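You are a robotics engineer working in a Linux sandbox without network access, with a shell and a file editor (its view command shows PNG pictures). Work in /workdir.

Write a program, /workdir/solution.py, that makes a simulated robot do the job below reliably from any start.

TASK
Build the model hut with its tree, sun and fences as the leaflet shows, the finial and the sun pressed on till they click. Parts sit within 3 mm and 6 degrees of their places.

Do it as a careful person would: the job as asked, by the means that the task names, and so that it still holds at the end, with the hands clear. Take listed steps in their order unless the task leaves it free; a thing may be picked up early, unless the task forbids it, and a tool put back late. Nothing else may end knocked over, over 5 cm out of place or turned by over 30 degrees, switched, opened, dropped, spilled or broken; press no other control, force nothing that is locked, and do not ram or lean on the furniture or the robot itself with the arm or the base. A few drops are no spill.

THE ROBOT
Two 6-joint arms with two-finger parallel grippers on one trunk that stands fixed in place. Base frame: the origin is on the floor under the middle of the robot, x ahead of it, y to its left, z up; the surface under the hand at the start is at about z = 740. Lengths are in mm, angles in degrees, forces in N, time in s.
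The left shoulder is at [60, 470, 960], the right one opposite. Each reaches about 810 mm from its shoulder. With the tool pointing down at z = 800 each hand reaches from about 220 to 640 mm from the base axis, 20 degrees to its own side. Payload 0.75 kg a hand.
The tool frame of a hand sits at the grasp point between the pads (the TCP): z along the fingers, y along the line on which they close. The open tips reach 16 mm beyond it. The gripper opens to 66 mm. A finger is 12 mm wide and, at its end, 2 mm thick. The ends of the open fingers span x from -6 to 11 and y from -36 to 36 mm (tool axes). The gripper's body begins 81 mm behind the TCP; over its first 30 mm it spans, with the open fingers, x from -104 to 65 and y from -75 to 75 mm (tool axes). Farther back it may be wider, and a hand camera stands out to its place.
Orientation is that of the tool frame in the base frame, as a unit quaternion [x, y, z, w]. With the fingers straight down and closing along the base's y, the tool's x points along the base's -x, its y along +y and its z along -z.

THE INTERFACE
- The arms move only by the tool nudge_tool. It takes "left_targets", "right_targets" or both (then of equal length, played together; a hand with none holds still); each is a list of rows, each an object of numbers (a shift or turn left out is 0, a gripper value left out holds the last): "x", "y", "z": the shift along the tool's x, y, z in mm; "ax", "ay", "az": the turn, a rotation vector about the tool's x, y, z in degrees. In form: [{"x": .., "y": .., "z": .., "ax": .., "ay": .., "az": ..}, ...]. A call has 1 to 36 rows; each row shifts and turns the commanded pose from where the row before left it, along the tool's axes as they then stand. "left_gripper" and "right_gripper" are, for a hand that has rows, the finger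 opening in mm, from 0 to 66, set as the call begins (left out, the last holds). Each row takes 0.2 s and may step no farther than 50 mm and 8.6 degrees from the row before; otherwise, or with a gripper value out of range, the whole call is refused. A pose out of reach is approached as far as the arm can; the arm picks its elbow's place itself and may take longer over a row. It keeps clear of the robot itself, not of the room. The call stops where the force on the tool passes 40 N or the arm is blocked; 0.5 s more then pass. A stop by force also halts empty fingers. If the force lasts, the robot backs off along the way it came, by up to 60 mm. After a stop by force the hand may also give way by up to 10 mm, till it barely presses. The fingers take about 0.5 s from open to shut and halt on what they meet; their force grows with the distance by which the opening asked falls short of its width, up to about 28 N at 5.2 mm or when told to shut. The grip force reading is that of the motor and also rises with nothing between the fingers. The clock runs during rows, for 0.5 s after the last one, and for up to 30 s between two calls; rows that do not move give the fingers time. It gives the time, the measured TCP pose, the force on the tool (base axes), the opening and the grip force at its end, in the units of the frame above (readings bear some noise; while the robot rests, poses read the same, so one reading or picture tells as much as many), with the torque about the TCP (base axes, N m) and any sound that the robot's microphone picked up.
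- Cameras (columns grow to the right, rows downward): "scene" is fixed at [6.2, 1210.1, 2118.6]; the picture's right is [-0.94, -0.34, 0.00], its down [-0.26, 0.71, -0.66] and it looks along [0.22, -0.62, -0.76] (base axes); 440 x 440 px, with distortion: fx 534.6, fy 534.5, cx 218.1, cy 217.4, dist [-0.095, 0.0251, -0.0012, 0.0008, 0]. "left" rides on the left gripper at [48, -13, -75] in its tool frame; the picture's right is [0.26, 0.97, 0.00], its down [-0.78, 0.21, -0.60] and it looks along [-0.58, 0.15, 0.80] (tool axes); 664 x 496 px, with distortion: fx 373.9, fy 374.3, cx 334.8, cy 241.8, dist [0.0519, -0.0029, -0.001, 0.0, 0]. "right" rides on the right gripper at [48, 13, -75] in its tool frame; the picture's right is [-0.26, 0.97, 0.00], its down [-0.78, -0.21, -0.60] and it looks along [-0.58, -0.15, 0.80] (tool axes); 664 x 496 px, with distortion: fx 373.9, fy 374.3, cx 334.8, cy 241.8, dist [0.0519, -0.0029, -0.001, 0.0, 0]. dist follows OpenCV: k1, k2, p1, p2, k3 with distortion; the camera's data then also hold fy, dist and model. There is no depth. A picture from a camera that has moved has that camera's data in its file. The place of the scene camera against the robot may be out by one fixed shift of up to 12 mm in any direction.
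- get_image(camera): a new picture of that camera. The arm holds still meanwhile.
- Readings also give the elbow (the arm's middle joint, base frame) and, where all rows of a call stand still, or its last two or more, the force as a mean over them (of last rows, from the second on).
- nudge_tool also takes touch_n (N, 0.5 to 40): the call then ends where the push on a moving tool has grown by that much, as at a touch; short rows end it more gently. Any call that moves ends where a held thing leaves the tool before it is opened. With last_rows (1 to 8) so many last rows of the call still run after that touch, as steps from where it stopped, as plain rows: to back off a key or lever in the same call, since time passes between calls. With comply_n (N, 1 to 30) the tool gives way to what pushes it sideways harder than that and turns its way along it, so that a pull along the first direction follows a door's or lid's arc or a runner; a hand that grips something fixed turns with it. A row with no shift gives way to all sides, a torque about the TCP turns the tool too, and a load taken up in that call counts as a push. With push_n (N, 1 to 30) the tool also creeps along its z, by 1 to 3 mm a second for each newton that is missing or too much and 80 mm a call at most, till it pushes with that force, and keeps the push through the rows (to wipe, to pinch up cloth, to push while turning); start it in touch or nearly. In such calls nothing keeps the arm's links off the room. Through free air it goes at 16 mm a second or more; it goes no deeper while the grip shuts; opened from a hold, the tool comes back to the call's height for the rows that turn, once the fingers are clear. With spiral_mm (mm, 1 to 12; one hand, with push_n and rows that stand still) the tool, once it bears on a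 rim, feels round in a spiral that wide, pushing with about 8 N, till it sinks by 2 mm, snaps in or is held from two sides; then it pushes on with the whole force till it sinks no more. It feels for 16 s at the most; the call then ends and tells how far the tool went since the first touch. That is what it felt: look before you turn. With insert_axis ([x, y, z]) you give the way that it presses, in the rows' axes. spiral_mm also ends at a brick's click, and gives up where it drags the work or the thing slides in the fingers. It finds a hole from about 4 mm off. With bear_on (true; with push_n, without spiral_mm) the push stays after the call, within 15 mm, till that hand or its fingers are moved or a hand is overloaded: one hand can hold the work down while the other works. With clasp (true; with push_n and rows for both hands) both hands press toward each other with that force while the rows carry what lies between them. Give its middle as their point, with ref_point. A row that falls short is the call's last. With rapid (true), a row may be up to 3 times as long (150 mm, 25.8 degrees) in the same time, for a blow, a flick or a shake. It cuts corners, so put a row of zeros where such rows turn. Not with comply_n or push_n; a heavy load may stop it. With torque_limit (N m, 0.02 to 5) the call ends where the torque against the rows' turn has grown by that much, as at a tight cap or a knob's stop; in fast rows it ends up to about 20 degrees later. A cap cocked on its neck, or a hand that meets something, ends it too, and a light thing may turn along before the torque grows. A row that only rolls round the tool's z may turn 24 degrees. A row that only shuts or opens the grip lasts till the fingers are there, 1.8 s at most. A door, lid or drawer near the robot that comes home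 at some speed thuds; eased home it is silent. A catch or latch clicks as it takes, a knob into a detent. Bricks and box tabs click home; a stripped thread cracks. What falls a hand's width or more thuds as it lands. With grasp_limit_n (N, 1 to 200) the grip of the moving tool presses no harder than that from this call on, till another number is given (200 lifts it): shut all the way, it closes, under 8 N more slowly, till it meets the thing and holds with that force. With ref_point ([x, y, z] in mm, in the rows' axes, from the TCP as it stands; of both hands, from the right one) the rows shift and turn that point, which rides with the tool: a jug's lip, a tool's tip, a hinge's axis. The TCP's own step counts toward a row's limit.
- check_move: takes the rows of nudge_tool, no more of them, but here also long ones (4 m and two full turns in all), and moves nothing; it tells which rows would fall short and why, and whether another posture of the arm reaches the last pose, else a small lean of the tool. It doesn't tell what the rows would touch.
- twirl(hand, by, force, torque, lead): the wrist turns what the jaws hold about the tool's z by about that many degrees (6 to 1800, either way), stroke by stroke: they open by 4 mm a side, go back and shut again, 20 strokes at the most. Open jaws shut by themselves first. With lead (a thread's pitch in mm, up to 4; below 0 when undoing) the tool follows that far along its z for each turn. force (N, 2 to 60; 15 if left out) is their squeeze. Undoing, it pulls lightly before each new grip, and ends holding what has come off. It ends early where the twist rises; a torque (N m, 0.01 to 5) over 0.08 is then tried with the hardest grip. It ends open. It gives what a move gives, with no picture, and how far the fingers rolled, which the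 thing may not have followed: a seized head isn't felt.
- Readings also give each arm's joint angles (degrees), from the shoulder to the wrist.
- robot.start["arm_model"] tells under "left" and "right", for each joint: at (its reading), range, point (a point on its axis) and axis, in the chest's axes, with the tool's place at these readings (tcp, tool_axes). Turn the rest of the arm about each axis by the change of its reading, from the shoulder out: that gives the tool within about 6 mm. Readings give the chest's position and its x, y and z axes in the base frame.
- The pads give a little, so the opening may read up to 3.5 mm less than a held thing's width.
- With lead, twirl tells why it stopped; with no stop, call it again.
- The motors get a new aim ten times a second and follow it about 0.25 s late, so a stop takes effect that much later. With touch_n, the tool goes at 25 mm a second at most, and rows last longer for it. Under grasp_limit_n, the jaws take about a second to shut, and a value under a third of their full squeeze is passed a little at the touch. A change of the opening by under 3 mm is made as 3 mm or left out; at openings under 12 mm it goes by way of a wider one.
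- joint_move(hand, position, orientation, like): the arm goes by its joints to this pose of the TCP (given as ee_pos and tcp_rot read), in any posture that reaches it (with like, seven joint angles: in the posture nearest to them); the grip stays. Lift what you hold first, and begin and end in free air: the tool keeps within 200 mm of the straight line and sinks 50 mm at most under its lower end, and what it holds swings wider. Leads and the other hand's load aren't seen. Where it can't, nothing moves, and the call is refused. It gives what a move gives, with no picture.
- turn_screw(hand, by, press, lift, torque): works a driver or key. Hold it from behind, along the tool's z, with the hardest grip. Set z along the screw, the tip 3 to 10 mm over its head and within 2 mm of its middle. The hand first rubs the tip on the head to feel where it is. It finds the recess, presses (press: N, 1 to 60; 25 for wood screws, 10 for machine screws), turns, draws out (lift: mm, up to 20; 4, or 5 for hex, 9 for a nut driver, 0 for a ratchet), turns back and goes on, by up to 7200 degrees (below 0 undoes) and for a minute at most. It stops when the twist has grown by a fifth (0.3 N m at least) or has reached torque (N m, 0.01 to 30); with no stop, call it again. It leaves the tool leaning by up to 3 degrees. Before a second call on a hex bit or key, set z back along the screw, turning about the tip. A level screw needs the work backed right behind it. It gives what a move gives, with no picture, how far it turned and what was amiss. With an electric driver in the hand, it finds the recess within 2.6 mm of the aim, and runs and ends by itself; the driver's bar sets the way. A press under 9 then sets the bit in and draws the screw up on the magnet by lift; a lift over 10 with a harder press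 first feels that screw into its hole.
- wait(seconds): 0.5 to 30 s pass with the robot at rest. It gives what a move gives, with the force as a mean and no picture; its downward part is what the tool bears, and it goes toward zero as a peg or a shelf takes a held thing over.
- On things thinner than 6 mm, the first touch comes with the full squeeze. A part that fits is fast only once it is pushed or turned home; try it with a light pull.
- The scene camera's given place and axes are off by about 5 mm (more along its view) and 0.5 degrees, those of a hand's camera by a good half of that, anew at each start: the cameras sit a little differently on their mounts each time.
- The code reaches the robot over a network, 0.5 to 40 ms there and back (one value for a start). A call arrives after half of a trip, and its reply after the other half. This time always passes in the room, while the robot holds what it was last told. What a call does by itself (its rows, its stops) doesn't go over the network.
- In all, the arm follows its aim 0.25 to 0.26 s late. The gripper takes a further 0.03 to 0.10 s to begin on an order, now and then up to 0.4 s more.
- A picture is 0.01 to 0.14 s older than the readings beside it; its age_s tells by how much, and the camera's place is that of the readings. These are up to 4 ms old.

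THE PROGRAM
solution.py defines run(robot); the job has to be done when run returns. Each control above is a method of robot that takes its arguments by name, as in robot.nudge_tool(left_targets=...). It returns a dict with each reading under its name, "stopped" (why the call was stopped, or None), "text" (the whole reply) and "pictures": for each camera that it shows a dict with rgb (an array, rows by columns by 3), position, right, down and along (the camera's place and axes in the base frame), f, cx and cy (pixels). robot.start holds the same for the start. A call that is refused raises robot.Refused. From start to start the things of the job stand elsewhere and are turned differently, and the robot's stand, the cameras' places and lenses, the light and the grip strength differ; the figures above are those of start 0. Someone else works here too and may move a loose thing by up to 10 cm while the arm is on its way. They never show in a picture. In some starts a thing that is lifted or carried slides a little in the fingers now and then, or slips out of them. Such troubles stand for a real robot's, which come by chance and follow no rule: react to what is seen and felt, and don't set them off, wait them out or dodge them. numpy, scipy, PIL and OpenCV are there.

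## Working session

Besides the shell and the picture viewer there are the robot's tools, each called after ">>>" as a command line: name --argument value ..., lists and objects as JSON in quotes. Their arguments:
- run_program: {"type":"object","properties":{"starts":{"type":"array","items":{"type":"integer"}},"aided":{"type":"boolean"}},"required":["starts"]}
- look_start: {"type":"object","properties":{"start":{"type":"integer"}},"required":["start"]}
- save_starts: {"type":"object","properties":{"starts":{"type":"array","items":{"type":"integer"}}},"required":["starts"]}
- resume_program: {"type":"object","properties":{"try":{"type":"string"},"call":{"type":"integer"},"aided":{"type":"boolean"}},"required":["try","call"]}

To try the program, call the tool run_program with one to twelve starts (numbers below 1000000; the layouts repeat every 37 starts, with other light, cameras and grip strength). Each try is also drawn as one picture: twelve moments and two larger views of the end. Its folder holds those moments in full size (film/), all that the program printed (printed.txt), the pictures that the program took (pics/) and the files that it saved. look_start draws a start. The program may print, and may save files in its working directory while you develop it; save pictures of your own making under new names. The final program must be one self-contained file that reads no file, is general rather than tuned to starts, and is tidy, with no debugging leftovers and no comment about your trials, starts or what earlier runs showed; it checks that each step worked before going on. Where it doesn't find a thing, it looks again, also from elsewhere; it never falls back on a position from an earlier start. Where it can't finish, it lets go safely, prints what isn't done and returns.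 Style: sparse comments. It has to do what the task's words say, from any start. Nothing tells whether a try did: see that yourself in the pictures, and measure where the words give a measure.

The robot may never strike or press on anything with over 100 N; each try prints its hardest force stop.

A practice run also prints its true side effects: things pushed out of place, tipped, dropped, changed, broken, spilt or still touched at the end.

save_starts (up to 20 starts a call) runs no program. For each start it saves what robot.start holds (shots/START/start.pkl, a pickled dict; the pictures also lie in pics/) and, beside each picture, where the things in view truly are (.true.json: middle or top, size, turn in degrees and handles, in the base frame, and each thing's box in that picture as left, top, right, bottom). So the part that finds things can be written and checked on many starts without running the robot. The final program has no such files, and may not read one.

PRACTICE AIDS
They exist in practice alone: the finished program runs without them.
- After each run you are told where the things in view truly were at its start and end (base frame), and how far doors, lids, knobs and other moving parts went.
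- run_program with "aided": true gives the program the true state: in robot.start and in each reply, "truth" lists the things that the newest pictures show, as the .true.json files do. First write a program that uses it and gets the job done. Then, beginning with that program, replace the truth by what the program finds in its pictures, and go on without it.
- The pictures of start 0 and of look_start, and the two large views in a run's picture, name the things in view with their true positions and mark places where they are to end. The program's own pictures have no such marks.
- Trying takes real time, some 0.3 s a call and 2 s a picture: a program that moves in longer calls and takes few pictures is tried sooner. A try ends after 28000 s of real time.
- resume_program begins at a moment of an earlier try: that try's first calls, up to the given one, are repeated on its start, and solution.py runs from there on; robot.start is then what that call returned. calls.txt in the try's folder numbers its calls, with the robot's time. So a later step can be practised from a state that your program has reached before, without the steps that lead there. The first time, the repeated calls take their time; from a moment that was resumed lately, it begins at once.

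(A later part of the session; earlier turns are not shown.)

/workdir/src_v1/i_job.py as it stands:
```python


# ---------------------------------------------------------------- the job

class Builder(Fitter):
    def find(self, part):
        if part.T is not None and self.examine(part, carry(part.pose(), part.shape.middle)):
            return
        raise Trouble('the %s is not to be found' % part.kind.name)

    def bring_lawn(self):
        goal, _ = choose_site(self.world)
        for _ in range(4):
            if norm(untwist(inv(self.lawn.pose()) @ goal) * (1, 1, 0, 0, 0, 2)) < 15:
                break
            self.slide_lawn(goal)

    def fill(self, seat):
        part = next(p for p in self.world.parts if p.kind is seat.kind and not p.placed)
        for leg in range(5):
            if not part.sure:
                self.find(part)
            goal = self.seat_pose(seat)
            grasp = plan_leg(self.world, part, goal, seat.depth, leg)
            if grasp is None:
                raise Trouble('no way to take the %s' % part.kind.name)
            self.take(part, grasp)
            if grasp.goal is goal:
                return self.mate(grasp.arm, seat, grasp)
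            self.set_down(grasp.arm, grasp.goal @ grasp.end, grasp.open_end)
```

```bash
cd /workdir; cat src/h_mate.py src/i_job.py src/g_hand.py
```

```text
# ---------------------------------------------------------------- putting parts in

# The way in: share of the tilt, the leading corner's distance from the seat's wall, and its height over the mouth.
HOVER, READY = (1, 1.8, 22), (1, 1.8, 2)
ENTRY = np.array([READY, (1, 1.8, -4), (1, -1.8, -4.5), (1, -1.8, -5), (0, -1.3, -7)])
ENTRY_ROWS = (5, 5, 1, 9)


class Entry:
    """The poses of a part on its way into a seat, tipped so that one corner goes first and finds the seat's wall."""

    def __init__(self, seat, spin, bearing, scale=1.0, aside=(0, 0)):
        self.seat, self.spin, self.aside = seat, spin, np.r_[aside, 0]
        way = rz(bearing)[:2, 0]
        self.way = np.sign(way) if seat.kind.turns else way
        self.tilt = scale * seat.tilt

    def pose(self, goal, share, inward, height):
        corner = np.r_[self.way * self.seat.half, self.seat.kind.shape.points[:, 2].min()]
        shift = np.r_[self.way * (self.tilt > 0) * (inward if self.seat.over_peg else -inward), self.seat.depth + height]
        x, y = share * self.way * self.tilt
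        return goal @ frame(corner + shift + self.aside, rot((-y, x, 0))) @ frame(-corner) @ self.spin


def astride(part, R):
    """The tool pose that sets the two fingertips astride a part's top."""
    top = carry(part.pose(), (0, 0, part.shape.points[:, 2].max() - 1.8))
    return frame(top - R @ (3.5 - np.clip(16 * R[2, 0], -4.5, 4.5), 0, FINGER_TIP), R)


class Fitter(Handler):
    """Puts held parts into their seats."""

    def entries(self, arm, seat, spin):
        """The ways in that the hand has room for, the easiest first."""
        part, goal, options = arm.held, self.world.seat_pose(seat), []
        obstacles = Obstacles(self.world, arm, [part], alone=True)
        for scale in (1, 0.5, 0):
            for bearing in range(45, 405, 90 if seat.kind.turns else 45) if scale and seat.tilt.any() else (45,):
                entry = Entry(seat, spin, bearing, scale)
                tools = [entry.pose(goal, *stage) @ inv(part.T) for stage in (HOVER, ENTRY[3], (0, 0, 3 - seat.depth))]
                if all(arm.joints(T) is not None for T in tools):
                    room = min(obstacles.gap(moved(T, hand_balls(arm.gap)), 8) for T in tools)
                    if room > 0.5:
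                        options.append((min(30, max(strain(arm, T) for T in tools[:2])) + 3 / room + 4 * (1 - scale), entry))
        if not options:
            raise Trouble('no room for the hand')
        options.sort(key=lambda o: o[0])
        return [entry for cost, entry in options if cost < options[0][0] + 1.8]

    def post_observer(self, arm, part, seat, tools):
        """Brings the other hand's camera to where it sees the part and its seat from the side."""
        goal = self.world.seat_pose(seat)
        target = carry(goal, (0, 0, seat.depth + 10))
        own = unit(carry(arm.pose(), arm.mount[:3, 3]) - target)
        facing = goal[:3, 1] * (part.kind.turns == 2)

        def wish(way):
            square = abs(way @ facing)
            return 3 * (way @ own) ** 2 + 4 * (way[2] - 0.45) ** 2 + 6 * max(0, square - 0.8, facing.any() * 0.4 - square)

        reserved = [arm.balls(arm.joints(T))[::3] + (0, 0, 0, 15) for T in tools if arm.joints(T) is not None]
        watched = [part, *self.world.carriers(seat)]
        for distance in (170, 220, 280):
            q = viewpoint(self.world, arm.other, target, distance + 0.4 * part.shape.radius, wish, watched, reserved)
            if self.reaches(arm.other, q):
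                break

    def height(self, part, seat):
        return carry(inv(self.world.seat_pose(seat)), part.pose()[:3, 3])[2]

    def enter(self, arm, seat, entry):
        """One try at the seat; tells whether the part went down."""
        part, goal = arm.held, self.world.seat_pose(seat)

        def tool(*stage):
            return entry.pose(goal, *stage) @ inv(part.T)

        self.settle(arm, tool(1, 1.8, 5), 0.6, 2)
        self.settle(arm, tool(*READY), 0.5 if entry.tilt.all() else 0.25, 5)
        stages = np.vstack([np.linspace(a, b, n + 1)[1:] for (a, b), n in zip(itertools.pairwise(ENTRY), ENTRY_ROWS)])
        stages = stages if entry.tilt.any() else stages[:ENTRY_ROWS[0]]
        self.checked(arm, arm.trace([tool(*stage) for stage in stages], lead=0, rest=1))
        self.sink(arm, seat, entry.spin)
        if part.kind is FENCE and self.height(part, seat) < 3:  # With one end on the rim it turns in the fingers unfelt.
            self.see_held(arm, [self.picture(arm.other)], seat)
        return self.height(part, seat) < (6 if seat.clicks else 3)

    def sink(self, arm, seat, spin):
        """Slides the held part down its seat; where it sticks, looks how it sits and wriggles it."""
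        part, grooved, aim, force = arm.held, len(seat.on) == 2, np.inf, 0

        def tool(height):
            mouth = self.world.seat_pose(seat)
            bottom = self.lawn.pose() @ seat.T if grooved else mouth
            return raised(blend(bottom, mouth, np.clip(height / seat.depth, 0, 1)), height) @ spin @ inv(part.T)

        for _ in range(18):
            height = self.height(part, seat)
            if height > max(1.2, aim + 3) or grooved and height > seat.depth - 12:
                self.see_held(arm, [self.picture(arm.other)], seat)
                height = self.height(part, seat)
            force = force + 5 if height > aim + 2.6 else 0
            if height < 1.2 or force > 10 or force and height > seat.depth - (6 if grooved else 1.5):
                break
            if force:
                aim, lead = height - 4, arm.lead_for(-force * UP)
                wriggle = [frame(step) @ tool(height - 1) for step in level(circle(1.5, n=6), 0)]
                self.checked(arm, arm.trace(wriggle, lead=lead, rest=1))
                arm.ease(lead)
            else:
                aim = max(height - (5 if height > seat.depth - 8 else 11), -1.5)
                self.checked(arm, arm.trace([tool(h) for h in np.linspace(height, aim, 6)[1:]], lead=0, rest=1))

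    def mate(self, arm, seat, grasp):
        part, world = arm.held, self.world
        for attempt in range(10):
            entries = self.entries(arm, seat, grasp.end)
            entry, goal = entries[attempt % len(entries)], world.seat_pose(seat)
            tools = [entry.pose(goal, *stage) @ inv(part.T) for stage in (HOVER, READY, (0, 0, -seat.depth))]
            if attempt:
                self.checked(arm, arm.line(raised(arm.pose(), seat.depth + 12 - self.height(part, seat)), step=6))
                self.settle(arm, tools[0], 2, 1)
            else:
                self.travel(arm, arm.joints(tools[0]))
                self.post_observer(arm, part, seat, tools + [other.pose(goal, *HOVER) @ inv(part.T) for other in entries[1:]])
            if self.see_held(arm, [self.picture(arm.other)], seat) < 0.4:
                raise Trouble('the %s does not sit in the fingers as it should' % part.kind.name)
            entry.aside = np.r_[(attempt >= 2) * 0.35 * math.sqrt(attempt) * rz(137.5 * attempt + 175)[:2, 0], 0]
            if self.enter(arm, seat, entry):
                break
        else:
            raise Trouble('the %s does not go in' % part.kind.name)
        place = world.seat_pose(seat) @ grasp.end
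        world.put(part, raised(place, seat.clicks), SETTLED, self.lawn)
        self.let_go(arm, grasp.open_end, clear_height(part.shape, place, arm.pose()))
        support = self.gauge(arm, part, seat)
        part.sure = support >= part.kind.seen
        if not self.adopt(seat) or part.kind.turns and support < CLEARLY and not self.recheck(seat):
            raise Trouble('the %s does not sit right' % part.kind.name)

    def gauge(self, arm, part, seat):
        pictures = [self.picture(arm.other), self.picture(arm)]
        return self.refit(pictures, part, 0.5 * SETTLED + seat.clicks * np.array([0.6, 0.6, 1, 0, 0, 0]), None, seat)

    def adopt(self, seat):
        """Counts a seat as filled if a part is known to sit in it."""
        world = self.world
        for part in world.loose():
            wanted = part.kind is seat.kind and part.sure and seat not in world.filled
            if wanted and part.misfit(world.seat_pose(seat)) < 1 + seat.clicks:
                world.filled[seat] = part
                if part.parent is not self.lawn:
                    world.put(part, part.pose(), SETTLED, self.lawn)
        return seat in world.filled

    def recheck(self, seat):
        """Finds the pose of a seated part afresh; tells whether the seat still counts as filled."""
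        part = self.world.filled[seat]
        if self.examine(part, part.middle()):
            del self.world.filled[seat]
        part.sure = True
        return self.adopt(seat)

    def press_pose(self, part, opening):
        """The arm and the tool pose for pressing a part, as near to upright as may be."""
        options = []
        for arm in self.arms:
            obstacles = Obstacles(self.world, arm, [part], alone=True)
            for yaw, lean in itertools.product(range(-90, 91, 30), range(-60, 61, 5)):
                T = astride(part, rz(heading(part.middle() - arm.shoulder) + yaw) @ ry(lean) @ DOWN)
                cost = strain(arm, raised(T, 22)) + (lean / 12) ** 2 + abs(yaw) / 90
                if cost < np.inf and obstacles.gap(moved(raised(T, -5), hand_balls(opening))) > 2:
                    options.append((cost, arm, T))
        if not options:
            raise Trouble('no way to press the %s' % part.kind.name)
        return min(options, key=lambda o: o[0])[1:]

    def press(self, arm, T, firmness):
        """Pushes straight down from T, harder and harder, and steers against any drift to the side."""
        self.settle(arm, raised(T, 7))
        self.checked(arm, arm.line(T, step=2, lead=0))
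        sideways = np.zeros(3)
        for force in range(6, 70, 4):
            lead = arm.lead_for(sideways - force * UP)
            done = arm.trace([T] * 2, lead=lead, rest=2)
            miss = (T - arm.pose())[:3, 3]
            sideways += miss * (1, 1, 0)
            if not done or arm.reply[arm.side + '_force'][2] > firmness or norm(miss) > 8:
                break
        arm.follow([arm.q], lead=lead / 2)
        for _ in range(2):
            if arm.line(raised(T, 22), step=5, rest=1):
                break

    def lock(self, seat):
        """Presses a part till it is seen to have snapped down."""
        part = self.world.filled[seat]
        opening = 0.6 * part.kind.holds[0][2] - 8.5
        for firmness in (24, 28, 32):
            arm, T = self.press_pose(part, opening)
            self.travel(arm, arm.joints(raised(T, 22)), opening)
            self.post_observer(arm, part, seat, [T])
            self.gauge(arm, part, seat)
            before = self.height(part, seat)
            self.press(arm, astride(part, T[:3, :3]), firmness)
            if self.gauge(arm, part, seat) < part.kind.seen:
                raise Trouble('the %s is gone from its seat' % part.kind.name)
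            after = self.height(part, seat)
            if after < max(0.3, min(before - 0.6, 1)) or after < 1.6 and 0.8 < before - after < 1.6:
                return True
        return False

    def measure(self, seat):
        part = self.world.filled[seat]
        place = carry(self.lawn.pose(), seat.T[:3, 3] * (1, 1, 0.7) + 20 * UP)
        pictures = self.views(self.nearest_arm(place), place, 260, 2, [part, *self.world.neighbours(seat)])
        support = self.refit(pictures, part, 0.5 * SETTLED, None, seat) if pictures else 1
        doubtful = part.kind.turns and (support < CLEARLY or self.height(part, seat) > 1.5)
        if not (self.recheck(seat) if doubtful else support >= part.kind.seen):
            raise Trouble('the %s does not sit right' % part.kind.name)

    def shove(self, arm, T):
        """Brings the gripping tool to T against friction."""
        force = -1.5 * UP
        for _ in range(9):
            lead = arm.lead_for(force)
            self.checked(arm, arm.line(T, step=1.5, lead=lead, rest=1))
            miss = (T - arm.pose())[:3, 3] * (1, 1, 0)
            if norm(miss) < 0.7:
                break
            force = force + 0.35 * min(norm(miss), 3) * unit(miss)
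        arm.ease(lead)

    def lean(self, seat):
        """The turn about its foot that would stand the stack at a seat upright, or None if it is nearly so."""
        foot = self.lawn.pose() @ frame((*seat.T[:2, 3], -6))
        middles = carry(inv(foot), [self.world.filled[other].middle() for other in self.world.stack(seat)])
        mean = middles[:, 2] @ middles / middles[:, 2].sum()
        return foot @ turn(swing(mean, UP)) @ inv(foot) if norm(middles[:, :2]).max() > 1.7 and norm(mean[:2]) > 1.2 else None

    def straighten(self, seat):
        """Measures the stack at a seat; if it leans, grips its top and stands it upright."""
        world = self.world
        seats = world.stack(seat)
        top = world.filled[seats[-1]]
        for attempt in range(4):
            self.measure(seats[-1])
            upright = self.lean(seat)
            grasp = attempt < 3 and upright is not None and plan_move(world, top, top.pose(), top.pose())
            if not grasp:
                return
            arm, hold = grasp.arm, self.close_on(top, grasp)
            self.shove(arm, upright @ top.pose() @ inv(hold))
            for part in map(world.filled.get, seats):
                world.put(part, upright @ part.pose(), 2 * SETTLED, self.lawn)
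            self.let_go(arm, grasp.open_start, clear_height(top.shape, top.pose(), arm.pose()))


# ---------------------------------------------------------------- the job

class Builder(Fitter):
    def __init__(self, robot):
        super().__init__(robot)
        self.slides_left, self.locked = 5, {}

    def bring_lawn(self):
        """Slides the lawn to where every seat is in reach."""
        goal = choose_site(self.world)
        while self.slides_left and slide_length(self.lawn.pose(), goal) > 15:
            self.slides_left -= 1
            self.slide_lawn(goal)
        self.slides_left = 0

    def fill(self, seat):
        world = self.world
        self.locked.pop(seat, None)
        part = min((p for p in world.loose() if p.kind is seat.kind), key=lambda p: (not p.sure, p.parent is not None))
        for leg in range(5):
            if part.T is None or (part.kind is SUN or not part.sure) and not self.examine(part, part.middle()):
                raise Trouble('the %s is not to be seen' % part.kind.name)
            goal = world.seat_pose(seat)
            grasp = plan_leg(world, part, goal, seat.depth, leg)
            if grasp is None:
                part.sure = False
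                raise Trouble('no way to take the %s' % part.kind.name)
            self.take(part, grasp)
            if grasp.goal is goal:
                return self.mate(grasp.arm, seat, grasp)
            self.set_down(grasp.arm, grasp.goal @ grasp.end, grasp.open_end)
        raise Trouble('the %s cannot be brought to its seat' % part.kind.name)

    def build(self):
        world = self.world
        for arm in self.arms:
            self.withdraw(arm)
        self.survey()
        for arm in self.arms:
            if arm.held:
                self.park(arm.other)
                self.put_away(arm)
        if not world.filled and self.slides_left:
            self.bring_lawn()
        for seat in SEATS:
            if not self.adopt(seat):
                self.fill(seat)
            if seat.clicks and seat not in self.locked:
                self.locked[seat] = self.lock(seat)
            if not seat.kind.turns and self.lean(seat) is not None:
                self.straighten(seat)
        self.inspect()

    def inspect(self):
        for seat in SEATS:
            if seat.kind is FENCE:
                self.measure(seat)
            elif seat.kind in (FINIAL, SMALL_CROWN, SUN):
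                self.straighten(seat)

    def finish(self):
        for arm in self.arms:
            try:
                self.withdraw(arm)
                if arm.held:
                    arm.send([raised(arm.command, -300)], touch_n=12)
                    self.let_go(arm, min(66, arm.gap + 12), 50)
                self.park(arm)
            except (Trouble, self.robot.Refused) as trouble:
                print('The %s hand stays where it is: %s.' % (arm.side, trouble))

    def report(self):
        world, faults = self.world, []
        for seat in SEATS:
            if seat not in world.filled:
                faults.append('a %s is not in place' % seat.kind.name)
            elif world.filled[seat].misfit(self.lawn.pose() @ seat.T) > 1:
                faults.append('a %s sits askew' % seat.kind.name)
            elif seat.clicks and not self.locked.get(seat):
                faults.append('the %s was not seen to click' % seat.kind.name)
        print('Not done: %s.' % '; '.join(faults) if faults else 'The model is built.')


def run(robot):
    builder, setbacks = Builder(robot), []
    while len(setbacks) < 20 and setbacks.count(len(builder.world.filled)) < 6:
        try:
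            builder.build()
            break
        except Exception as trouble:
            print('Looking again: %s.' % trouble)
            setbacks.append(len(builder.world.filled))
    builder.finish()
    builder.report()


# ---------------------------------------------------------------- handling

IN_HAND = np.array([1.2, 0.5, 1.2, 1.2, 3.0, 1.2])
SLIDE = np.array([0.5, 0.1, 0.5, 0.3, 1.2, 0.3])
DRAG_LEAD = np.array([5, 3, 4, 4, 7, 22])


class Handler(Surveyor):
    """Takes parts and sets them down."""

    def settle(self, arm, T, within=0.6, tries=3):
        for _ in range(tries):
            self.checked(arm, arm.line(T, rest=1))
            if norm((arm.pose()[:3, 3] - T[:3, 3]) * (1, 1, 0.5)) < within:
                break

    def lower(self, arm, T, slack):
        """Goes to T in touch, and on down while the tool stays more than slack above it; tells whether it got there."""
        for extra in (0, 2.5, 5, 7.5):
            self.checked(arm, arm.line(raised(T, -extra), step=1.8, rest=1, lead=0))
            if arm.pose()[2, 3] < T[2, 3] + slack:
                return True
            if arm.reply[arm.side + '_force'][2] > 12:
                break
        arm.ease(0)
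        return False

    def see_held(self, arm, pictures=(), seat=None):
        return self.refit([*pictures, self.picture(arm)], arm.held, SLIDE, arm.pose() @ frame(PAD), seat)

    def close_on(self, part, grasp):
        arm, world = grasp.arm, self.world
        self.park(arm.other)
        world.respin(part, grasp.start)
        T = part.pose() @ grasp.tool
        rise = clear_height(part.shape, part.pose(), T)
        self.travel(arm, arm.joints(frame(backwards(T) * rise) @ T), grasp.open_start)
        if self.refit([self.picture(arm)], part, 0.3 * SETTLED) < part.kind.seen:
            part.sure = False
            raise Trouble('the %s is not where it was' % part.kind.name)
        T = part.pose() @ grasp.tool
        self.settle(arm, frame(backwards(T) * (rise - 8)) @ T, min(1.5, (grasp.open_start - grasp.width) / 7))
        self.checked(arm, arm.line(frame(backwards(T) * 3) @ T, step=7))
        self.settle(arm, T, 1.0, 2)
        hold = inv(arm.pose()) @ part.pose()
        arm.grip(0, 5)
        if not -4 < arm.gap - grasp.width < 2.5:
            part.sure = False
            self.let_go(arm, grasp.open_start, rise)
            raise Trouble('the grip missed the %s' % part.kind.name)
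        site = carry(grasp.tool, PAD)
        if part.kind.turns:
            hold = hold @ frame(site) @ turn(swing(hold[1, :3], grasp.tool[:3, 1]).T) @ frame(-site)
        hold[1, 3] -= carry(hold, site)[1]
        return hold

    def take(self, part, grasp):
        arm, hold = grasp.arm, self.close_on(part, grasp)
        arm.taken_from, T = part.pose(), arm.pose()
        self.world.put(part, T @ hold, IN_HAND, arm, T @ frame(PAD))
        arm.held, arm.held_width = part, arm.gap
        self.checked(arm, arm.trace([raised(T, h) for h in (2, 5, 9, 13, 19, 27, 35, 42)], rest=1))
        self.see_held(arm)

    def let_go(self, arm, opening, rise):
        arm.grip(opening, 4)
        arm.held, T = None, arm.pose()
        way = [frame(backwards(T) * h) @ T for h in np.r_[1, 3, np.linspace(7, rise, int(rise / 7))]]
        arm.trace([P for P in way if arm.joints(P) is not None] or [T], rest=1)

    def set_down(self, arm, goal, opening):
        """Leaves the held part on a level place or in a cradle."""
        part, world = arm.held, self.world
        self.travel(arm, arm.joints(raised(goal, 25) @ inv(part.T)))
        self.see_held(arm)
        self.settle(arm, raised(goal, 4) @ inv(part.T))
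        self.lower(arm, raised(goal, -1.5) @ inv(part.T), 3)
        rise = clear_height(part.shape, goal, arm.pose())
        place = frame(np.r_[part.pose()[:2, 3], goal[2, 3]], goal[:3, :3])
        world.put(part, place, (1, 1, 0.4, 0.3, 0.3, 2) if goal[2, 2] > 0.99 else (1, 1, 1, 6, 6, 0))
        self.let_go(arm, opening, rise)
        part.sure = self.refit([self.picture(arm)], part, 0.3 * SETTLED) >= part.kind.seen

    def withdraw(self, arm):
        """Goes straight up till the hand and its load are in free air."""
        obstacles = Obstacles(self.world, arm, [arm.held], alone=True)
        for _ in range(7):
            T = frame(20 * (UP if arm.held else backwards(arm.pose()))) @ arm.pose()
            if obstacles.gap(arm.laden_balls()) > 12 or arm.joints(T) is None:
                break
            arm.line(T, step=6, rest=1)
            self.checked(arm, True)

    def put_away(self, arm):
        """Leaves the held part on a free spot, or else where it came from."""
        part, world = arm.held, self.world
        self.see_held(arm)
        obstacles, options = Obstacles(world, arm, [part], alone=True), [(50, arm.taken_from, min(66, arm.held_width + 8))]
        for rest, spin in itertools.product(resting_poses(world, part, [arm]), part.kind.spins):
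            T = rest @ spin @ inv(part.T)
            cost = max(strain(arm, T), strain(arm, raised(T, 30)))
            if cost < min(option[0] for option in options) and T[2, 2] < -0.3:
                tight, opening = hand_room(obstacles, arm, T, arm.held_width, 40)
                options.append((cost + tight, rest @ spin, opening))
        self.set_down(arm, *min(options, key=lambda o: o[0])[1:])

    def slide_lawn(self, goal):
        """Pinches the lawn between two sockets and slides it toward the goal."""
        world, lawn = self.world, self.lawn
        grip = lawn_grip(world, goal)
        if grip is None:
            return
        arm, tool, goal = grip
        self.park(arm.other)
        self.travel(arm, arm.joints(raised(lawn.pose(), 35) @ tool), 66)
        if self.refit([self.picture(arm)], lawn, NUDGED) < LAWN.seen:
            raise Trouble('the lawn is not where it was')

        first = np.sign((arm.shoulder - arm.pose()[:3, 3]) @ arm.pose()[:3, 1])
        tip = frame((2.7, 33 * first, FINGER_TIP))

        def tipped(tilt, aside, height):
            return raised(lawn.pose(), height) @ tool @ tip @ frame((0, first * aside, 0), rx(first * tilt)) @ inv(tip)

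        # One finger goes in first and is drawn against its socket's wall, which brings the other over its own.
        for _ in range(3):
            self.settle(arm, tipped(8, 5, 15), 1.5)
            world.update(self.picture(arm), world.boards)
            self.lower(arm, tipped(8, 5, 1), 1.5)
            self.lower(arm, tipped(8, -3.5, 1), 2.5)
            if self.lower(arm, tipped(0, -3.5, -3), 5.5):
                break
            arm.line(raised(arm.pose(), 15), step=4)
        else:
            raise Trouble('the fingers missed the sockets')
        arm.grip(0, 3)
        lead = np.zeros(6)

        def dragged():
            T = arm.pose() @ inv(tool)
            return frame((*T[:2, 3], goal[2, 3]), rz(heading(T[:3, 0])))

        for _ in range(8 + len(slide_poses(lawn.pose(), goal))):
            poses = slide_poses(dragged(), goal)[1:4]
            if slide_length(dragged(), goal) < 6 or not arm.trace([P @ tool for P in poses], lead=lead):
                break
            lead = np.clip(lead + 0.6 * (arm.joints(poses[-1] @ tool) - arm.q), -DRAG_LEAD, DRAG_LEAD)
        arm.ease(lead)
        world.put(lawn, dragged(), FLAT * 3)
        self.let_go(arm, 66, 45)
        if world.update(self.picture(arm), world.boards).get(lawn, 0) < LAWN.seen:
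            raise Trouble('the lawn did not follow the hand')
        self.views(arm, lawn.pose()[:3, 3], 330, 2)
```

```bash
cd /workdir; cat src/b_parts.py src/e_plan.py src/e_site.py
```

```text
# ---------------------------------------------------------------- the kit

HUT = np.array([-22.0, 18.0])
POLE_AT, TREE_AT = (-128, 72), (108, 40)


def cap(r, z0, z1, n=6):
    centre = (z1 ** 2 - r ** 2 - z0 ** 2) / (2 * (z1 - z0))
    radius = math.hypot(r, z0 - centre)
    a = np.linspace(math.asin((z0 - centre) / radius), np.pi / 2, n)
    return list(np.c_[radius * np.cos(a), centre + radius * np.sin(a)])


def peg(r, z0, z1, bevel=1.0):
    return [(r, z0), (r, z1 - bevel), (r - bevel, z1), (0, z1)]


def lawn_shape():
    shape = Shape('lawn').prism(rect(300, 200), -26, 0, bottom=False)
    for a in (-1, 1):
        for b in (-1, 1):
            shape.outline(rect(20.8, 20.8, *(HUT + (42 * a, 42 * b))), 0, hole=True)
        shape.outline(rect(62.8, 6.8, HUT[0] + 56 * a, -80), 0, hole=True)
    shape.outline(circle(6.4, *POLE_AT), 0, hole=True).outline(circle(9.4, *TREE_AT), 0, hole=True)
    path = np.array([(21.3, -98.2), (12.7, -60.3), (10.3, -27.9)])
    return shape.outline(np.r_[path, path[::-1] * (-1, 1)] + (HUT[0], 0), 0.2, painted=False)


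def post_shape():
    h, g, d = 10, 3.6, 4.9
    outline = [(-h, -h), (-g, -h), (-g, -d), (g, -d), (g, -h), (h, -h), (h, -g), (d, -g), (d, g), (h, g), (h, h), (-h, h)]
    return Shape('brown', 0.4).prism(np.array(outline), 12, 82, bottom=False).prism(rect(2 * h, 2 * h), 0, 12, top=False)


def wall_shape(half=0, sill=0, lintel=0, w=36.4, h=69.3, t=6, bevel=1.0):
    outlines, pieces = [span(-w, w, 0, h)], [span(-w, w, lintel, h)]
    if half:
        pieces += [span(-w, -half, 0, h), span(half, w, 0, h)]
        opening = span(-half, half, sill, lintel)[[0, 3, 2, 1]]
        if sill:
            outlines.append(opening)
            pieces.append(span(-w, w, 0, sill))
        else:
            outlines = [np.r_[opening, outlines[0][[1, 2, 3, 0]]]]
    return Shape('yellow', bevel).plate(outlines, pieces, t)


def fence_shape():
    pickets = [np.array([(5.5, 14), (5.5, 39.5), (0, 45), (-5.5, 39.5), (-5.5, 14)]) + (x, 0) for x in (25.5, 8.5, -8.5, -25.5)]
    outline = np.vstack([[(-31, 0), (31, 0)], np.vstack(pickets)[1:-1]])
    return Shape('white', 0.3).plate([outline], pickets + [span(-31, 31, 0, 14), span(-31, 31, 29, 34)])


def turned(colour, profile, sharp=(), bore=0):
    shape = Shape(colour).lathe(profile, sharp)
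    return shape.outline(circle(bore), 0, -1, hole=True) if bore else shape


class Kind:
    """turns: how many ways round it looks the same (0 for all); holds: height, direction and width of each grip;
    seen: the support that a picture must give it; hollow: only its hole tells which way up it lies."""

    def __init__(self, name, shape, turns, holds=(), seen=0.55, hollow=False):
        self.name, self.shape, self.turns, self.holds, self.seen, self.hollow = name, shape, turns, holds, seen, hollow
        self.spins = [turn(rz(a)) for a in range(0, 360, 360 // turns if turns else 15)]


LEAFLET = Shape('white').block(np.vstack([level(rect(200, 440, 98), 0), level(rect(50, 440, 173), 262)]))
WALL_HOLDS = [(52, 0, 6), (60, 0, 6)]
LAWN = Kind('lawn', lawn_shape(), 1, seen=0.72)
TRAY = Kind('tray', Shape('wood').prism(rect(300, 250), -18, 0, bottom=False), 2)
POST = Kind('post', post_shape(), 1, [(z, a, 20) for z in (50, 62, 72) for a in (0, 90, 180, 270)])
PLAIN_WALL = Kind('plain wall', wall_shape(), 2, WALL_HOLDS)
DOOR_WALL = Kind('door wall', wall_shape(12, 0, 41.5), 2, WALL_HOLDS[1:])
WINDOW_WALL = Kind('window wall', wall_shape(13.2, 20.6, 48.2), 2, WALL_HOLDS[1:])
FENCE = Kind('fence', fence_shape(), 2, [(30, 0, 6, x) for x in (-8.5, 8.5)] + [(35, 0, 6, x) for x in (-25.5, 25.5)] + [(31, 90, 62)])
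LARGE_ROOF = Kind('large roof', turned('red', [(0, 0), (76, 0), (71.4, 20.5), (0, 20.5)], (1, 2)).lathe(peg(18.4, 20.5, 36.5), (2,))
                  .lathe([(0, -7.5), (38.5, -7.5), (38.5, 0)], (1,)),
                  0, [(34.5, 0, 37)])
MEDIUM_ROOF = Kind('medium roof', turned('red', [(0, 0), (70.1, 0), (70.6, 1.3), (52.4, 22.8), (0, 22.8)], (1, 3), 18.7)
                   .lathe(peg(11.65, 22.8, 37.1), (2,)), 0, [(35, 0, 23)])
SMALL_ROOF = Kind('small roof', turned('red', [(0, 0), (51.2, 0), (51.5, 1), (47.1, 5), (40.5, 10), (32.3, 14), (23, 17),
                                               (10, 19.5), (0, 20)], (1,), 12.4)
                  .lathe(peg(6.2, 19.5, 34.9), (2,)), 0, [(33, 0, 12)])
FINIAL = Kind('finial', turned('cream', [(0, 0), (10.8, 0), (12, 0.9), (12, 13.9), (7.6, 22), (0, 27)], (1,), 6.7),
              0, [(15, 0, 24)], hollow=True)
POLE = Kind('pole', turned('blue', [(0, 0), (5.4, 0), (6, 0.6), (6, 139), (0, 139)], (3,)).lathe(peg(3.5, 139, 151), painted=False),
            0, [(70, 0, 12), (95, 0, 12), (120, 0, 12)])
TRUNK = Kind('trunk', turned('brown', [(0, 0), (8.4, 0), (9, 0.6), (9, 74.2), (0, 74.2)], (3,))
             .lathe(peg(5, 74.2, 111), painted=False), 0, [(55, 0, 18), (65, 0, 18)])
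LARGE_CROWN = Kind('large crown', turned('leaf', [(0, 0), (19, 0), (26.4, 2), (27.8, 8), (27.8, 14), (26.7, 20.7),
                                                  (5.8, 22), (0, 22)], (5,), 5.3)
                   .outline(circle(5.3), 22, hole=True), 0, [(14, 0, 55)])
SMALL_CROWN = Kind('small crown', turned('leaf', [(0, 0), (17, 0), (20, 1.7), (21, 4.5), (21, 13.5), (17.2, 21.7),
                                                  (8.1, 26.6), (0, 27.3)], (), 5.35),
                   0, [(13, 0, 42)], hollow=True)
SUN = Kind('sun', turned('orange', [(0, 0)] + cap(10.5, 0, 30.3, 14), (1,), 3.9), 0, [(13.3, 0, 34)], hollow=True)

# Where the kit's trays keep each part: kind, tray, place on the tray, yaw.
PACKING = ([(POST, 'left', (-108, y, -10), 0) for y in (-84, -28, 28, 84)]
           + [(PLAIN_WALL, 'left', (105, y, -10), 90) for y in (-55, 55)]
           + [(DOOR_WALL, 'left', (30, 55, -10), 90), (WINDOW_WALL, 'left', (30, -55, -10), 90)]
           + [(FENCE, 'left', (-42, y, -10), 90) for y in (-55, 55)]
           + [(POLE, 'left', (67.5, 0, -12), 0), (SUN, 'left', (-4, 0, 0), 0),
              (LARGE_ROOF, 'right', (74.6, 46.6, 0), 0), (MEDIUM_ROOF, 'right', (-79.9, 54.6, 0), 0),
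              (SMALL_ROOF, 'right', (-97.4, -73.4, 0), 0), (FINIAL, 'right', (-7.6, -51.7, 0), 0),
              (TRUNK, 'right', (-7.6, -99.9, -12), 0), (LARGE_CROWN, 'right', (50.5, -87.9, 0), 0),
              (SMALL_CROWN, 'right', (110, -88, 0), 0)])


class Seat:
    """A part's place on the lawn. depth: how far it slides in; on: the seats that carry it;
    half and tilt: the half size of the face that goes first, and how to tip it along x and y so that one corner leads."""

    def __init__(self, kind, at, z, yaw, depth, half, tilt, on=()):
        self.kind, self.T, self.depth, self.on = kind, frame((*at, z), rz(yaw)), depth, on
        self.half, self.tilt = np.broadcast_to(half, 2), np.broadcast_to(tilt, 2)
        self.over_peg = len(on) == 1
        self.clicks = kind in (FINIAL, SUN)


# In the order of the leaflet's steps.
SEATS = ([Seat(POST, HUT + at, -12, yaw, 12, 10, 7)
          for at, yaw in (((-42, 42), 0), ((42, 42), -90), ((-42, -42), 90), ((42, -42), 180))]
         + [Seat(kind, HUT + at, 0, yaw, 70, (36.4, 3), (3.5, 0), on) for kind, at, yaw, on in (
             (PLAIN_WALL, (0, 42), 0, (0, 1)), (PLAIN_WALL, (-42, 0), 90, (0, 2)),
             (DOOR_WALL, (0, -42), 0, (2, 3)), (WINDOW_WALL, (42, 0), 90, (1, 3)))]
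         + [Seat(LARGE_ROOF, HUT, 70, 0, 6.8, 38.5, 0, (4, 5, 6, 7)),
            Seat(MEDIUM_ROOF, HUT, 90.5, 0, 16, 18.4, 0, (8,)),
            Seat(SMALL_ROOF, HUT, 113.3, 0, 14.3, 11.7, 0, (9,)),
            Seat(FINIAL, HUT, 132.5, 0, 15.7, 6.2, 0, (10,)),
            Seat(POLE, POLE_AT, -12, 0, 12, 6, 10), Seat(TRUNK, TREE_AT, -12, 0, 12, 9, 9),
            Seat(LARGE_CROWN, TREE_AT, 62.2, 0, 36.8, 5, 0, (13,)), Seat(SMALL_CROWN, TREE_AT, 84.2, 0, 14.8, 5, 0, (13,)),
            Seat(SUN, POLE_AT, 127, 0, 12, 3.5, 0, (12,))]
         + [Seat(FENCE, (HUT[0] + x, -80), -10, 0, 10, (31, 3), (2.5, 12)) for x in (56, -56)])
# ---------------------------------------------------------------- planning

PAD = np.array([2.5, 0, 7.0])
LIFT = np.array([0, -1, 0, 0, 1.0, 0])
LIFTS = [(0, 0), (0, 6), (6, 0), (6, 6), (0, 13), (13, 0), (13, 13), (22, 22), (32, 32)]
WAYS_OUT = [UP] + [rz(bearing) @ ry(-steep)[:, 0] for steep in (50, 10) for bearing in range(0, 360, 45)]
ROBOT_STAND = Shape('black').block(np.vstack([level(rect(500, 1400, -50), z) for z in (0, 840)]))


def apart(balls, others):
    return (norm(balls[:, None, :3] - others[:, :3]) - balls[:, 3:] - others[:, 3]).min(initial=np.inf)


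class Obstacles:
    """All that one arm has to keep clear of."""

    def __init__(self, world, arm, ignore=(), moved_to=None, floor=TABLE, alone=False):
        self.floor = floor
        things = [(b.shape, (moved_to or {}).get(b, b.pose())) for b in world.known() if b not in ignore]
        things.append((ROBOT_STAND, EYE))
        if world.leaflet:
            things.append(world.leaflet)
        self.things = [(shape, inv(T)) for shape, T in things]
        self.spheres = np.array([(*carry(T, shape.middle), shape.radius) for shape, T in things])
        self.other = np.zeros((0, 4)) if alone else arm.other.balls()[::3] + (0, 0, 0, 25)

    def gaps(self, balls, within=25):
        """The gap between the balls and each thing, the other hand and the floor."""
        low, high = (balls[:, :3] - balls[:, 3:]).min(0), (balls[:, :3] + balls[:, 3:]).max(0)

        def near(spheres):
            return norm(spheres[:, :3] - np.clip(spheres[:, :3], low, high)) - spheres[:, 3] < within

        gaps = [shape.distance(moved(back, balls), within) if close else within
                for (shape, back), close in zip(self.things, near(self.spheres))]
        return np.minimum(within, gaps + [apart(balls, self.other[near(self.other)]), low[2] - self.floor])

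    def gap(self, balls, within=25):
        return self.gaps(balls, within).min()


def strain(arm, T):
    """How awkward a tool pose is for the arm; infinite where it is out of reach."""
    q = arm.joints(T, exact=False)
    if q is None:
        return np.inf
    room = np.minimum(q - JOINT_LOW, JOINT_HIGH - q)
    return (np.square(np.maximum(0, 1 - room / (20, 15, 30, 40, 22, 25))) @ (3, 3, 3, 2, 3, 3)
            + (q[3] / 120) ** 2 + (q[5] / 300) ** 2)


def route(world, arm, goal, gap):
    """Joint stations that take the arm and its load to the goal, higher and higher until the way is free; None if it never is."""
    obstacles, rng = Obstacles(world, arm, [arm.held], floor=TABLE + 45), np.random.default_rng(0)

    def balls(q):
        return arm.laden_balls(q, gap)

    def room(q):
        return obstacles.gaps(balls(q), 50)[:-1].min()

    def way_out(q, wanted):
        path = [q]
        while len(path) < 12 and room(path[-1]) < wanted:
            steps = [(arm.joints(frame(10 * way) @ arm.pose(path[-1])), way[2]) for way in WAYS_OUT]
            q = max(((room(q) + 2 * rise, q) for q, rise in steps if q is not None), key=lambda s: s[0], default=(0, None))[1]
            if q is None or room(q) < room(path[-1]) - 0.3:
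                break
            path.append(q)
        return path

    def link(start, end, clearance, detours):
        ends = [(balls(q)[:, :3], obstacles.gaps(balls(q), max(8, room(q)))) for q in (start, end)]

        def free(q):
            B = balls(q)
            need = np.min([least - 1.5 + 0.2 * norm(B[:, :3] - P).min() for P, least in ends], 0)
            return (obstacles.gaps(B) >= np.minimum(clearance, need)).all()

        for k, (first, last) in enumerate(LIFTS + list(rng.choice((0, 4, 8, 14), (detours, 2)))):
            detour = [(start + end) / 2 + 16 * LIFT + rng.normal(0, (12, 10, 20, 25, 15, 25))] * (k >= len(LIFTS))
            stations = [start + first * LIFT] * bool(first) + detour + [end + last * LIFT] * bool(last)
            stations = [np.clip(q, JOINT_LOW, JOINT_HIGH) for q in stations] + [end]
            if all(free(q) for a, b in itertools.pairwise([start] + stations)
                   for q in np.linspace(a, b, int(norm(balls(a) - balls(b)).max() / 14) + 3)[1:]):
                return stations
        return None

    if apart(balls(goal), obstacles.other) < 0:
        return None
    for clearance, wanted, detours in ((22, -50, 0), (22, 22, 0), (22, 40, 40), (14, 14, 0), (14, 30, 40), (9, 20, 20)):
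        out, back = way_out(arm.q, wanted), way_out(goal, wanted)[::-1]
        between = link(out[-1], back[0], clearance, detours)
        if between:
            return out[1:] + between + back[1:]
    return None


def viewpoint(world, arm, target, distance, wish, ignore=(), reserved=()):
    """Joints that aim the camera at a point; wish gives the cost of each direction to look from."""
    gaze = unit(np.array([-0.52, 0.14 * arm.sign, 0.84]))
    shapes = [(b.shape, b.pose()) for b in world.known() if b not in ignore and b is not arm.held] + arm.other.shapes()
    shapes = [(shape, inv(T)) for shape, T in shapes if norm(carry(T, shape.middle) - target) < shape.radius + distance]
    around = target + 10 * np.array([(0, 0, 0), (1, 0, 0), (-1, 0, 0), (0, 1, 0), (0, -1, 0)])
    options = []
    for steep, count in ((90, 1), (72, 6), (55, 12), (40, 12), (25, 18), (12, 18)):
        for bearing in np.arange(count) * 360 / count:
            way = rz(bearing) @ ry(-steep)[:, 0]
            cost, eye = wish(way), target + distance * way
            if cost > 20:
                continue
            cost += 4 * np.any([shape.hides(carry(back, eye), carry(back, around)) for shape, back in shapes] or [[0]], 0).mean()
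            for roll in range(0, 360, 30):
                R = rot(way * roll) @ swing(gaze, -way)
                if R[2, 2] < -0.15:
                    T = frame(eye - R @ arm.mount[:3, 3], R)
                    options.append((cost + 0.5 * strain(arm, T) + norm(rotvec(arm.reading[:3, :3].T @ R)) / 300, T))
    obstacles = Obstacles(world, arm, [arm.held])
    obstacles.other = np.vstack([obstacles.other, *reserved])
    for cost, T in sorted(options, key=lambda o: o[0])[:200]:
        q = arm.joints(T) if cost < 50 else None
        if q is not None and obstacles.gap(arm.balls(q, 66)) > 22 and T[2, 3] > TABLE + 85:
            return q
    return None


def backwards(T):
    """The way up that keeps the open fingers beside what lies between them."""
    return unit(UP - T[2, 1] * T[:3, 1])


class Grasp:
    """A tool pose in a part's frame, with the spins of the part that suit taking and placing it."""

    def __init__(self, tool, width, cost):
        self.tool, self.width, self.cost = tool, width, cost
        self.arm = self.goal = self.start = self.end = self.open_start = self.open_end = None


def grasps(kind, lying=False):
    """A part that lies flat leaves room for the fingertips alone."""
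    for height, direction, width, *aside in kind.holds:
        for lean, short in itertools.product(range(-170, 181, 10), (0, 5, 9) if lying else (0,)):
            tool = frame((sum(aside), 0, height), rz(direction) @ ry(-lean) @ DOWN) @ frame(-PAD - (0, 0, short))
            yield Grasp(tool, width, (height - kind.holds[0][0]) / 30 + ((lean - 5) / (35 if lean > 0 else 22)) ** 2 * (abs(lean) < 70)
                        + 6 * (abs(lean) >= 70) + short / 2)


def clear_height(shape, pose, T):
    """How far the tool at T must go back to have its tips above the shape."""
    return max(15, carry(pose, shape.points)[:, 2].max() - carry(T, (2.5, 0, FINGER_TIP))[2] + 14)


def hand_room(obstacles, arm, T, width, rise):
    """The best opening at T and on the way up from it, and what its lack of room costs."""
    ways = [arm.joints(frame(backwards(T) * h) @ T) for h in (0, 0.3 * rise, 0.65 * rise, rise)]
    best = (np.inf, None)
    if all(q is not None for q in ways):
        for spare in (16, 10, 6):
            opening, room = min(66, width + spare), 7
            for q in ways:
                room = obstacles.gap(arm.balls(q, opening) - (0, 0, -1.5, 0), room)
                if room < 1.2:
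                    break
            else:
                best = min(best, (3 / room + 3 / spare, opening))
                if room > 3:
                    break
    return best


def plan_move(world, part, start, goal, depth=0):
    """The grasp that best takes a part from one pose to another, or None."""
    kind, options = part.kind, []
    for arm in world.arms:
        for grasp in grasps(kind, abs(start[2, 2]) < 0.6):
            ends = []
            for pose, rise in ((start, 45), (goal, depth + 20)):
                tools = [(pose @ spin @ grasp.tool, spin) for spin in kind.spins]
                costs = [(max(strain(arm, T), strain(arm, raised(T, rise))) + 6 * T[2, 1] ** 2, spin)
                         for T, spin in tools if T[2, 2] < -0.42 and abs(T[2, 1]) < 0.75]
                ends.append(sorted((c for c in costs if c[0] < np.inf), key=lambda c: c[0]))
                if not ends[-1]:
                    break
            else:
                options.append((grasp.cost + ends[0][0][0] + ends[1][0][0], arm, grasp, ends))
    rooms = {arm: [Obstacles(world, arm, moved_to={part: T}, alone=True) for T in (start, goal)] for arm in world.arms}
    best = None
    for bound, arm, grasp, ends in sorted(options, key=lambda o: o[0]):
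        if best and bound + 1.4 > best.cost:
            break
        chosen = []
        for obstacles, pose, spins in zip(rooms[arm], (start, goal), ends):
            choice = (np.inf,)
            for cost, spin in spins:
                if cost + 0.7 < choice[0]:
                    T = pose @ spin @ grasp.tool
                    tight, opening = hand_room(obstacles, arm, T, grasp.width, clear_height(part.shape, pose, T))
                    choice = min(choice, (cost + tight, spin, opening), key=lambda c: c[0])
            if choice[0] == np.inf:
                break
            chosen.append(choice)
        else:
            grasp.cost += chosen[0][0] + chosen[1][0]
            grasp.goal = goal
            grasp.arm, (_, grasp.start, grasp.open_start), (_, grasp.end, grasp.open_end) = arm, *chosen
            if best is None or grasp.cost < best.cost:
                best = grasp
    return best


# ---------------------------------------------------------------- where to build

def wrist_places(k):
    """Where the wrist can be, in the lawn's frame, while a part goes into seat k, and what each of these grasps costs."""
    seat, rows = SEATS[k], []
    built = [(s.kind.shape, inv(s.T)) for s in SEATS[:k + 1]]
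    for grasp in grasps(seat.kind):
        hand = hand_balls(min(66, grasp.width + 8))
        for spin in seat.kind.spins if grasp.cost < 3 else ():
            T = seat.T @ spin @ grasp.tool
            balls = moved(T, hand)
            if balls[:, 2].min() > 3 and all(shape.distance(moved(back, balls), 2) > 1.2 for shape, back in built):
                rows.append((*carry(raised(T, seat.depth + 20), (0, 0, -HAND_LENGTH)), grasp.cost))
    return np.array(rows)


def site_costs(world, sites):
    """How awkward the building is with the lawn at each x, y and yaw."""
    total = np.zeros(len(sites))
    c, s = np.cos(sites[:, 2:] * DEG), np.sin(sites[:, 2:] * DEG)
    for k, seat in enumerate(SEATS):
        x, y, z, grasp_cost = wrist_places(k).T
        tray = next(entry[1] for entry in PACKING if entry[0] is seat.kind)
        passing = {POST: 4, FENCE: 2.5, TRUNK: 2.5, POLE: 5}.get(seat.kind, 12 if seat.kind.turns else 1.2)
        costs = []
        for arm in world.arms:
            reach = np.sqrt((sites[:, :1] + c * x - s * y - arm.shoulder[0]) ** 2
                            + (sites[:, 1:2] + s * x + c * y - arm.shoulder[1]) ** 2
                            + (world.lawn.T[2, 3] + z - arm.shoulder[2]) ** 2)
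            cost = grasp_cost + np.square(np.maximum(0, reach - 540) / 35) + 15 * (reach > STRETCH - 6)
            costs.append(cost.min(1) + passing * (arm.side != tray))
        total += np.min(costs, 0)
    return total


def slide_poses(start, goal):
    way = untwist(inv(start) @ goal)
    n = int(max(norm(way[:3]) / 12, norm(way[3:]) / 4)) + 1
    return [blend(start, goal, k / n) for k in range(n + 1)]


def slide_length(start, goal):
    return norm(untwist(inv(start) @ goal) * (1, 1, 0, 0, 0, 2))


def choose_site(world):
    """The pose to slide the lawn to."""
    start = world.lawn.pose()
    shifts = np.mgrid[-200:21:10, -140:141:10, -45:46:7.5].reshape(3, -1).T
    sites = shifts + (*start[:2, 3], heading(start[:3, 0]))
    front = min(carry(tray.pose(), tray.shape.points)[:, 0].min() for tray in world.trays.values())
    front = min(front - 40, carry(start, LAWN.shape.points)[:, 0].min() - 1)
    kept = sites[:, 0] - np.abs(150 * np.cos(sites[:, 2] * DEG)) - np.abs(100 * np.sin(sites[:, 2] * DEG)) > front
    shifts, sites = shifts[kept], sites[kept]
    costs = site_costs(world, sites) + norm(shifts[:, :2]) / 100 + np.abs(shifts[:, 2]) / 15 + shifts.any(1)
    corners = rect(300, 200)
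    rim = np.vstack([np.linspace(a, b, 20) for a, b in zip(corners, np.roll(corners, 1, 0))])
    rim = level(np.vstack([level(rim, z) for z in (-20, -10, 0)]), 0)
    obstacles = Obstacles(world, world.arms[0], [world.lawn], floor=0, alone=True)
    need = min(14, obstacles.gap(moved(start, rim)) - 1)
    for k in np.argsort(costs):
        goal = frame((*sites[k, :2], start[2, 3]), rz(sites[k, 2]))
        if all(obstacles.gap(moved(T, rim)) > need for T in slide_poses(goal, start)):
            return goal
    return start


def lawn_grip(world, goal):
    """The arm, its pose in the lawn's frame with a finger in each of two sockets, and how far it can slide the lawn."""
    poses, options = slide_poses(world.lawn.pose(), goal), []
    for arm in world.arms:
        obstacles = Obstacles(world, arm, [world.lawn], alone=True)
        for rib, spin, lean in itertools.product(range(0, 360, 90), (90, -90), range(-24, 25, 8)):
            tool = frame((*HUT, -3), rz(rib)) @ frame((0, 42, 0), rz(spin) @ ry(-lean) @ DOWN) @ frame((-2.7, 0, 4 - FINGER_TIP))
            strains = []
            for T in [raised(poses[0], 40)] + poses:
                strains.append(strain(arm, T @ tool))
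                if strains[-1] > 4 or obstacles.gap(moved(T @ tool, hand_balls(66))) < 8:
                    strains.pop()
                    break
            if len(strains) > min(3, len(poses)):
                cost = max(strains) + (lean / 16) ** 2 + 10 * (len(poses) + 1 - len(strains)) / len(poses)
                options.append((cost, arm, tool, poses[len(strains) - 2]))
    return min(options, key=lambda o: o[0])[1:] if options else None


# ---------------------------------------------------------------- passing parts on

def resting_poses(world, part, arms):
    """Upright poses on level places with room for a part, within easy reach of these arms."""
    kind, cloud = part.kind, part.shape.cloud[:, :3]
    front = min(carry(tray.pose(), tray.shape.points)[:, 0].min() for tray in world.trays.values())
    grid = np.mgrid[front + 10:600:10, -480:481:10].reshape(2, -1).T
    cost = np.max([np.abs(norm(grid - arm.shoulder[:2]) - 420) for arm in arms], 0)
    bottom = cloud[:, 2].min()
    foot = cloud[(cloud[:, 2] < bottom + 0.1) & (norm(cloud[:, :2]) < (40 if kind.turns else 28))]
    rims = LAWN.shape.edges[LAWN.shape.edges[:, 12] == RIM]
    narrow = kind.turns or norm(foot[:, :2]).max() < 15
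    holes = [carry(world.lawn.pose(), np.vstack(np.linspace(rims[:, :3], rims[:, 3:6], 6)))] if narrow else []
    holes += [carry(world.trays[tray].pose() @ frame(at, rz(yaw)), other.shape.cloud[other.shape.cloud[:, 2] < 1, :3])
              for other, tray, at, yaw in PACKING if at[2] or other is LARGE_ROOF]
    holes = cKDTree(np.vstack(holes)[:, :2])
    foot, body = (np.vstack([P + step for step in level(circle(r, n=8), 0)])
                  for P, r in ((foot, 16 if kind is SUN else 7), (part.shape.points, 14)))
    obstacles = Obstacles(world, arms[0], [part, *world.boards], floor=0, alone=True)
    yaws = range(0, 180, 45) if kind.turns == 2 else (0, 45) if kind.turns else (0,)
    poses = []
    for place, yaw in itertools.product(grid[np.argsort(cost)], yaws):
        T = frame((*place, 0), rz(yaw))
        if any(norm(untwist(inv(T) @ other) * (1, 1, 0, 0, 0, 1)) < 35 for other in poses):
            continue
        ground = ground_height(world, carry(T, foot)).min()
        T = raised(T, ground - bottom)
        if (ground_height(world, carry(T, body)).max() == ground and holes.query(carry(T, foot)[:, :2])[0].min() > 5
                and obstacles.gap(moved(T, part.shape.cloud)) > 16):
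            poses.append(T)
            if len(poses) == 16 + 6 * len(yaws):
                break
    return poses


def cradle_poses(world, part):
    """Poses of a round part laid on its side in the mouth of an empty pocket."""
    height, _, width = part.kind.holds[0]
    others = Obstacles(world, world.arms[0], [part, *world.boards], floor=0, alone=True)
    poses = []
    for kind, tray, at, _ in PACKING:
        mouth = world.trays[tray].pose() @ frame((*at[:2], math.sqrt(width ** 2 / 4 - 100)))
        ball = np.array([[*mouth[:3, 3], width / 2]])
        if kind in (POST, TRUNK) and others.gap(ball) > 8 and norm(mouth[:3, 3] - part.middle()) > 30:
            step = 90 if kind is POST and part.kind is not SUN else 45
            poses += [mouth @ turn(rz(yaw) @ ry(92)) @ frame((0, 0, -height)) for yaw in range(0, 360, step)]
    return poses


def plan_leg(world, part, goal, depth, rested=0):
    """The next move of a part: to the goal itself, or to a rest from which it gets there better."""
    start = part.pose()
    tilt = angle(start[:3, 2], UP)
    best = None if part.kind is SUN and tilt > 5 else plan_move(world, part, start, goal, depth)
    least = best.cost if best else np.inf
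    detour = 2.5 + 3 * rested + 10 * (part.shape.colour == 'yellow')
    if least < detour + 3:
        return best
    ends = [plan_move(world, part, T, T, depth) for T in (goal, start)]
    if ends[0] is None:
        return None
    routes = [(rest, goal, depth) for rest in resting_poses(world, part, [end.arm for end in ends if end])]
    if tilt > 45 and part.kind in (SUN, SMALL_CROWN):
        cradles = [(rest, frame(rest[:3, 3]), 0) for rest in cradle_poses(world, part)]
        routes = cradles if tilt > 125 else routes + cradles
    for k, (rest, end, depth) in enumerate(routes):
        if k >= 3 and least < detour + 4 + k / 2:
            break
        first = plan_move(world, part, start, rest)
        second = first and first.cost + detour < least and plan_move(world, part, rest, end, depth)
        if second and max(first.cost, second.cost) + detour < least:
            best, least = first, max(first.cost, second.cost) + detour
    return best
```

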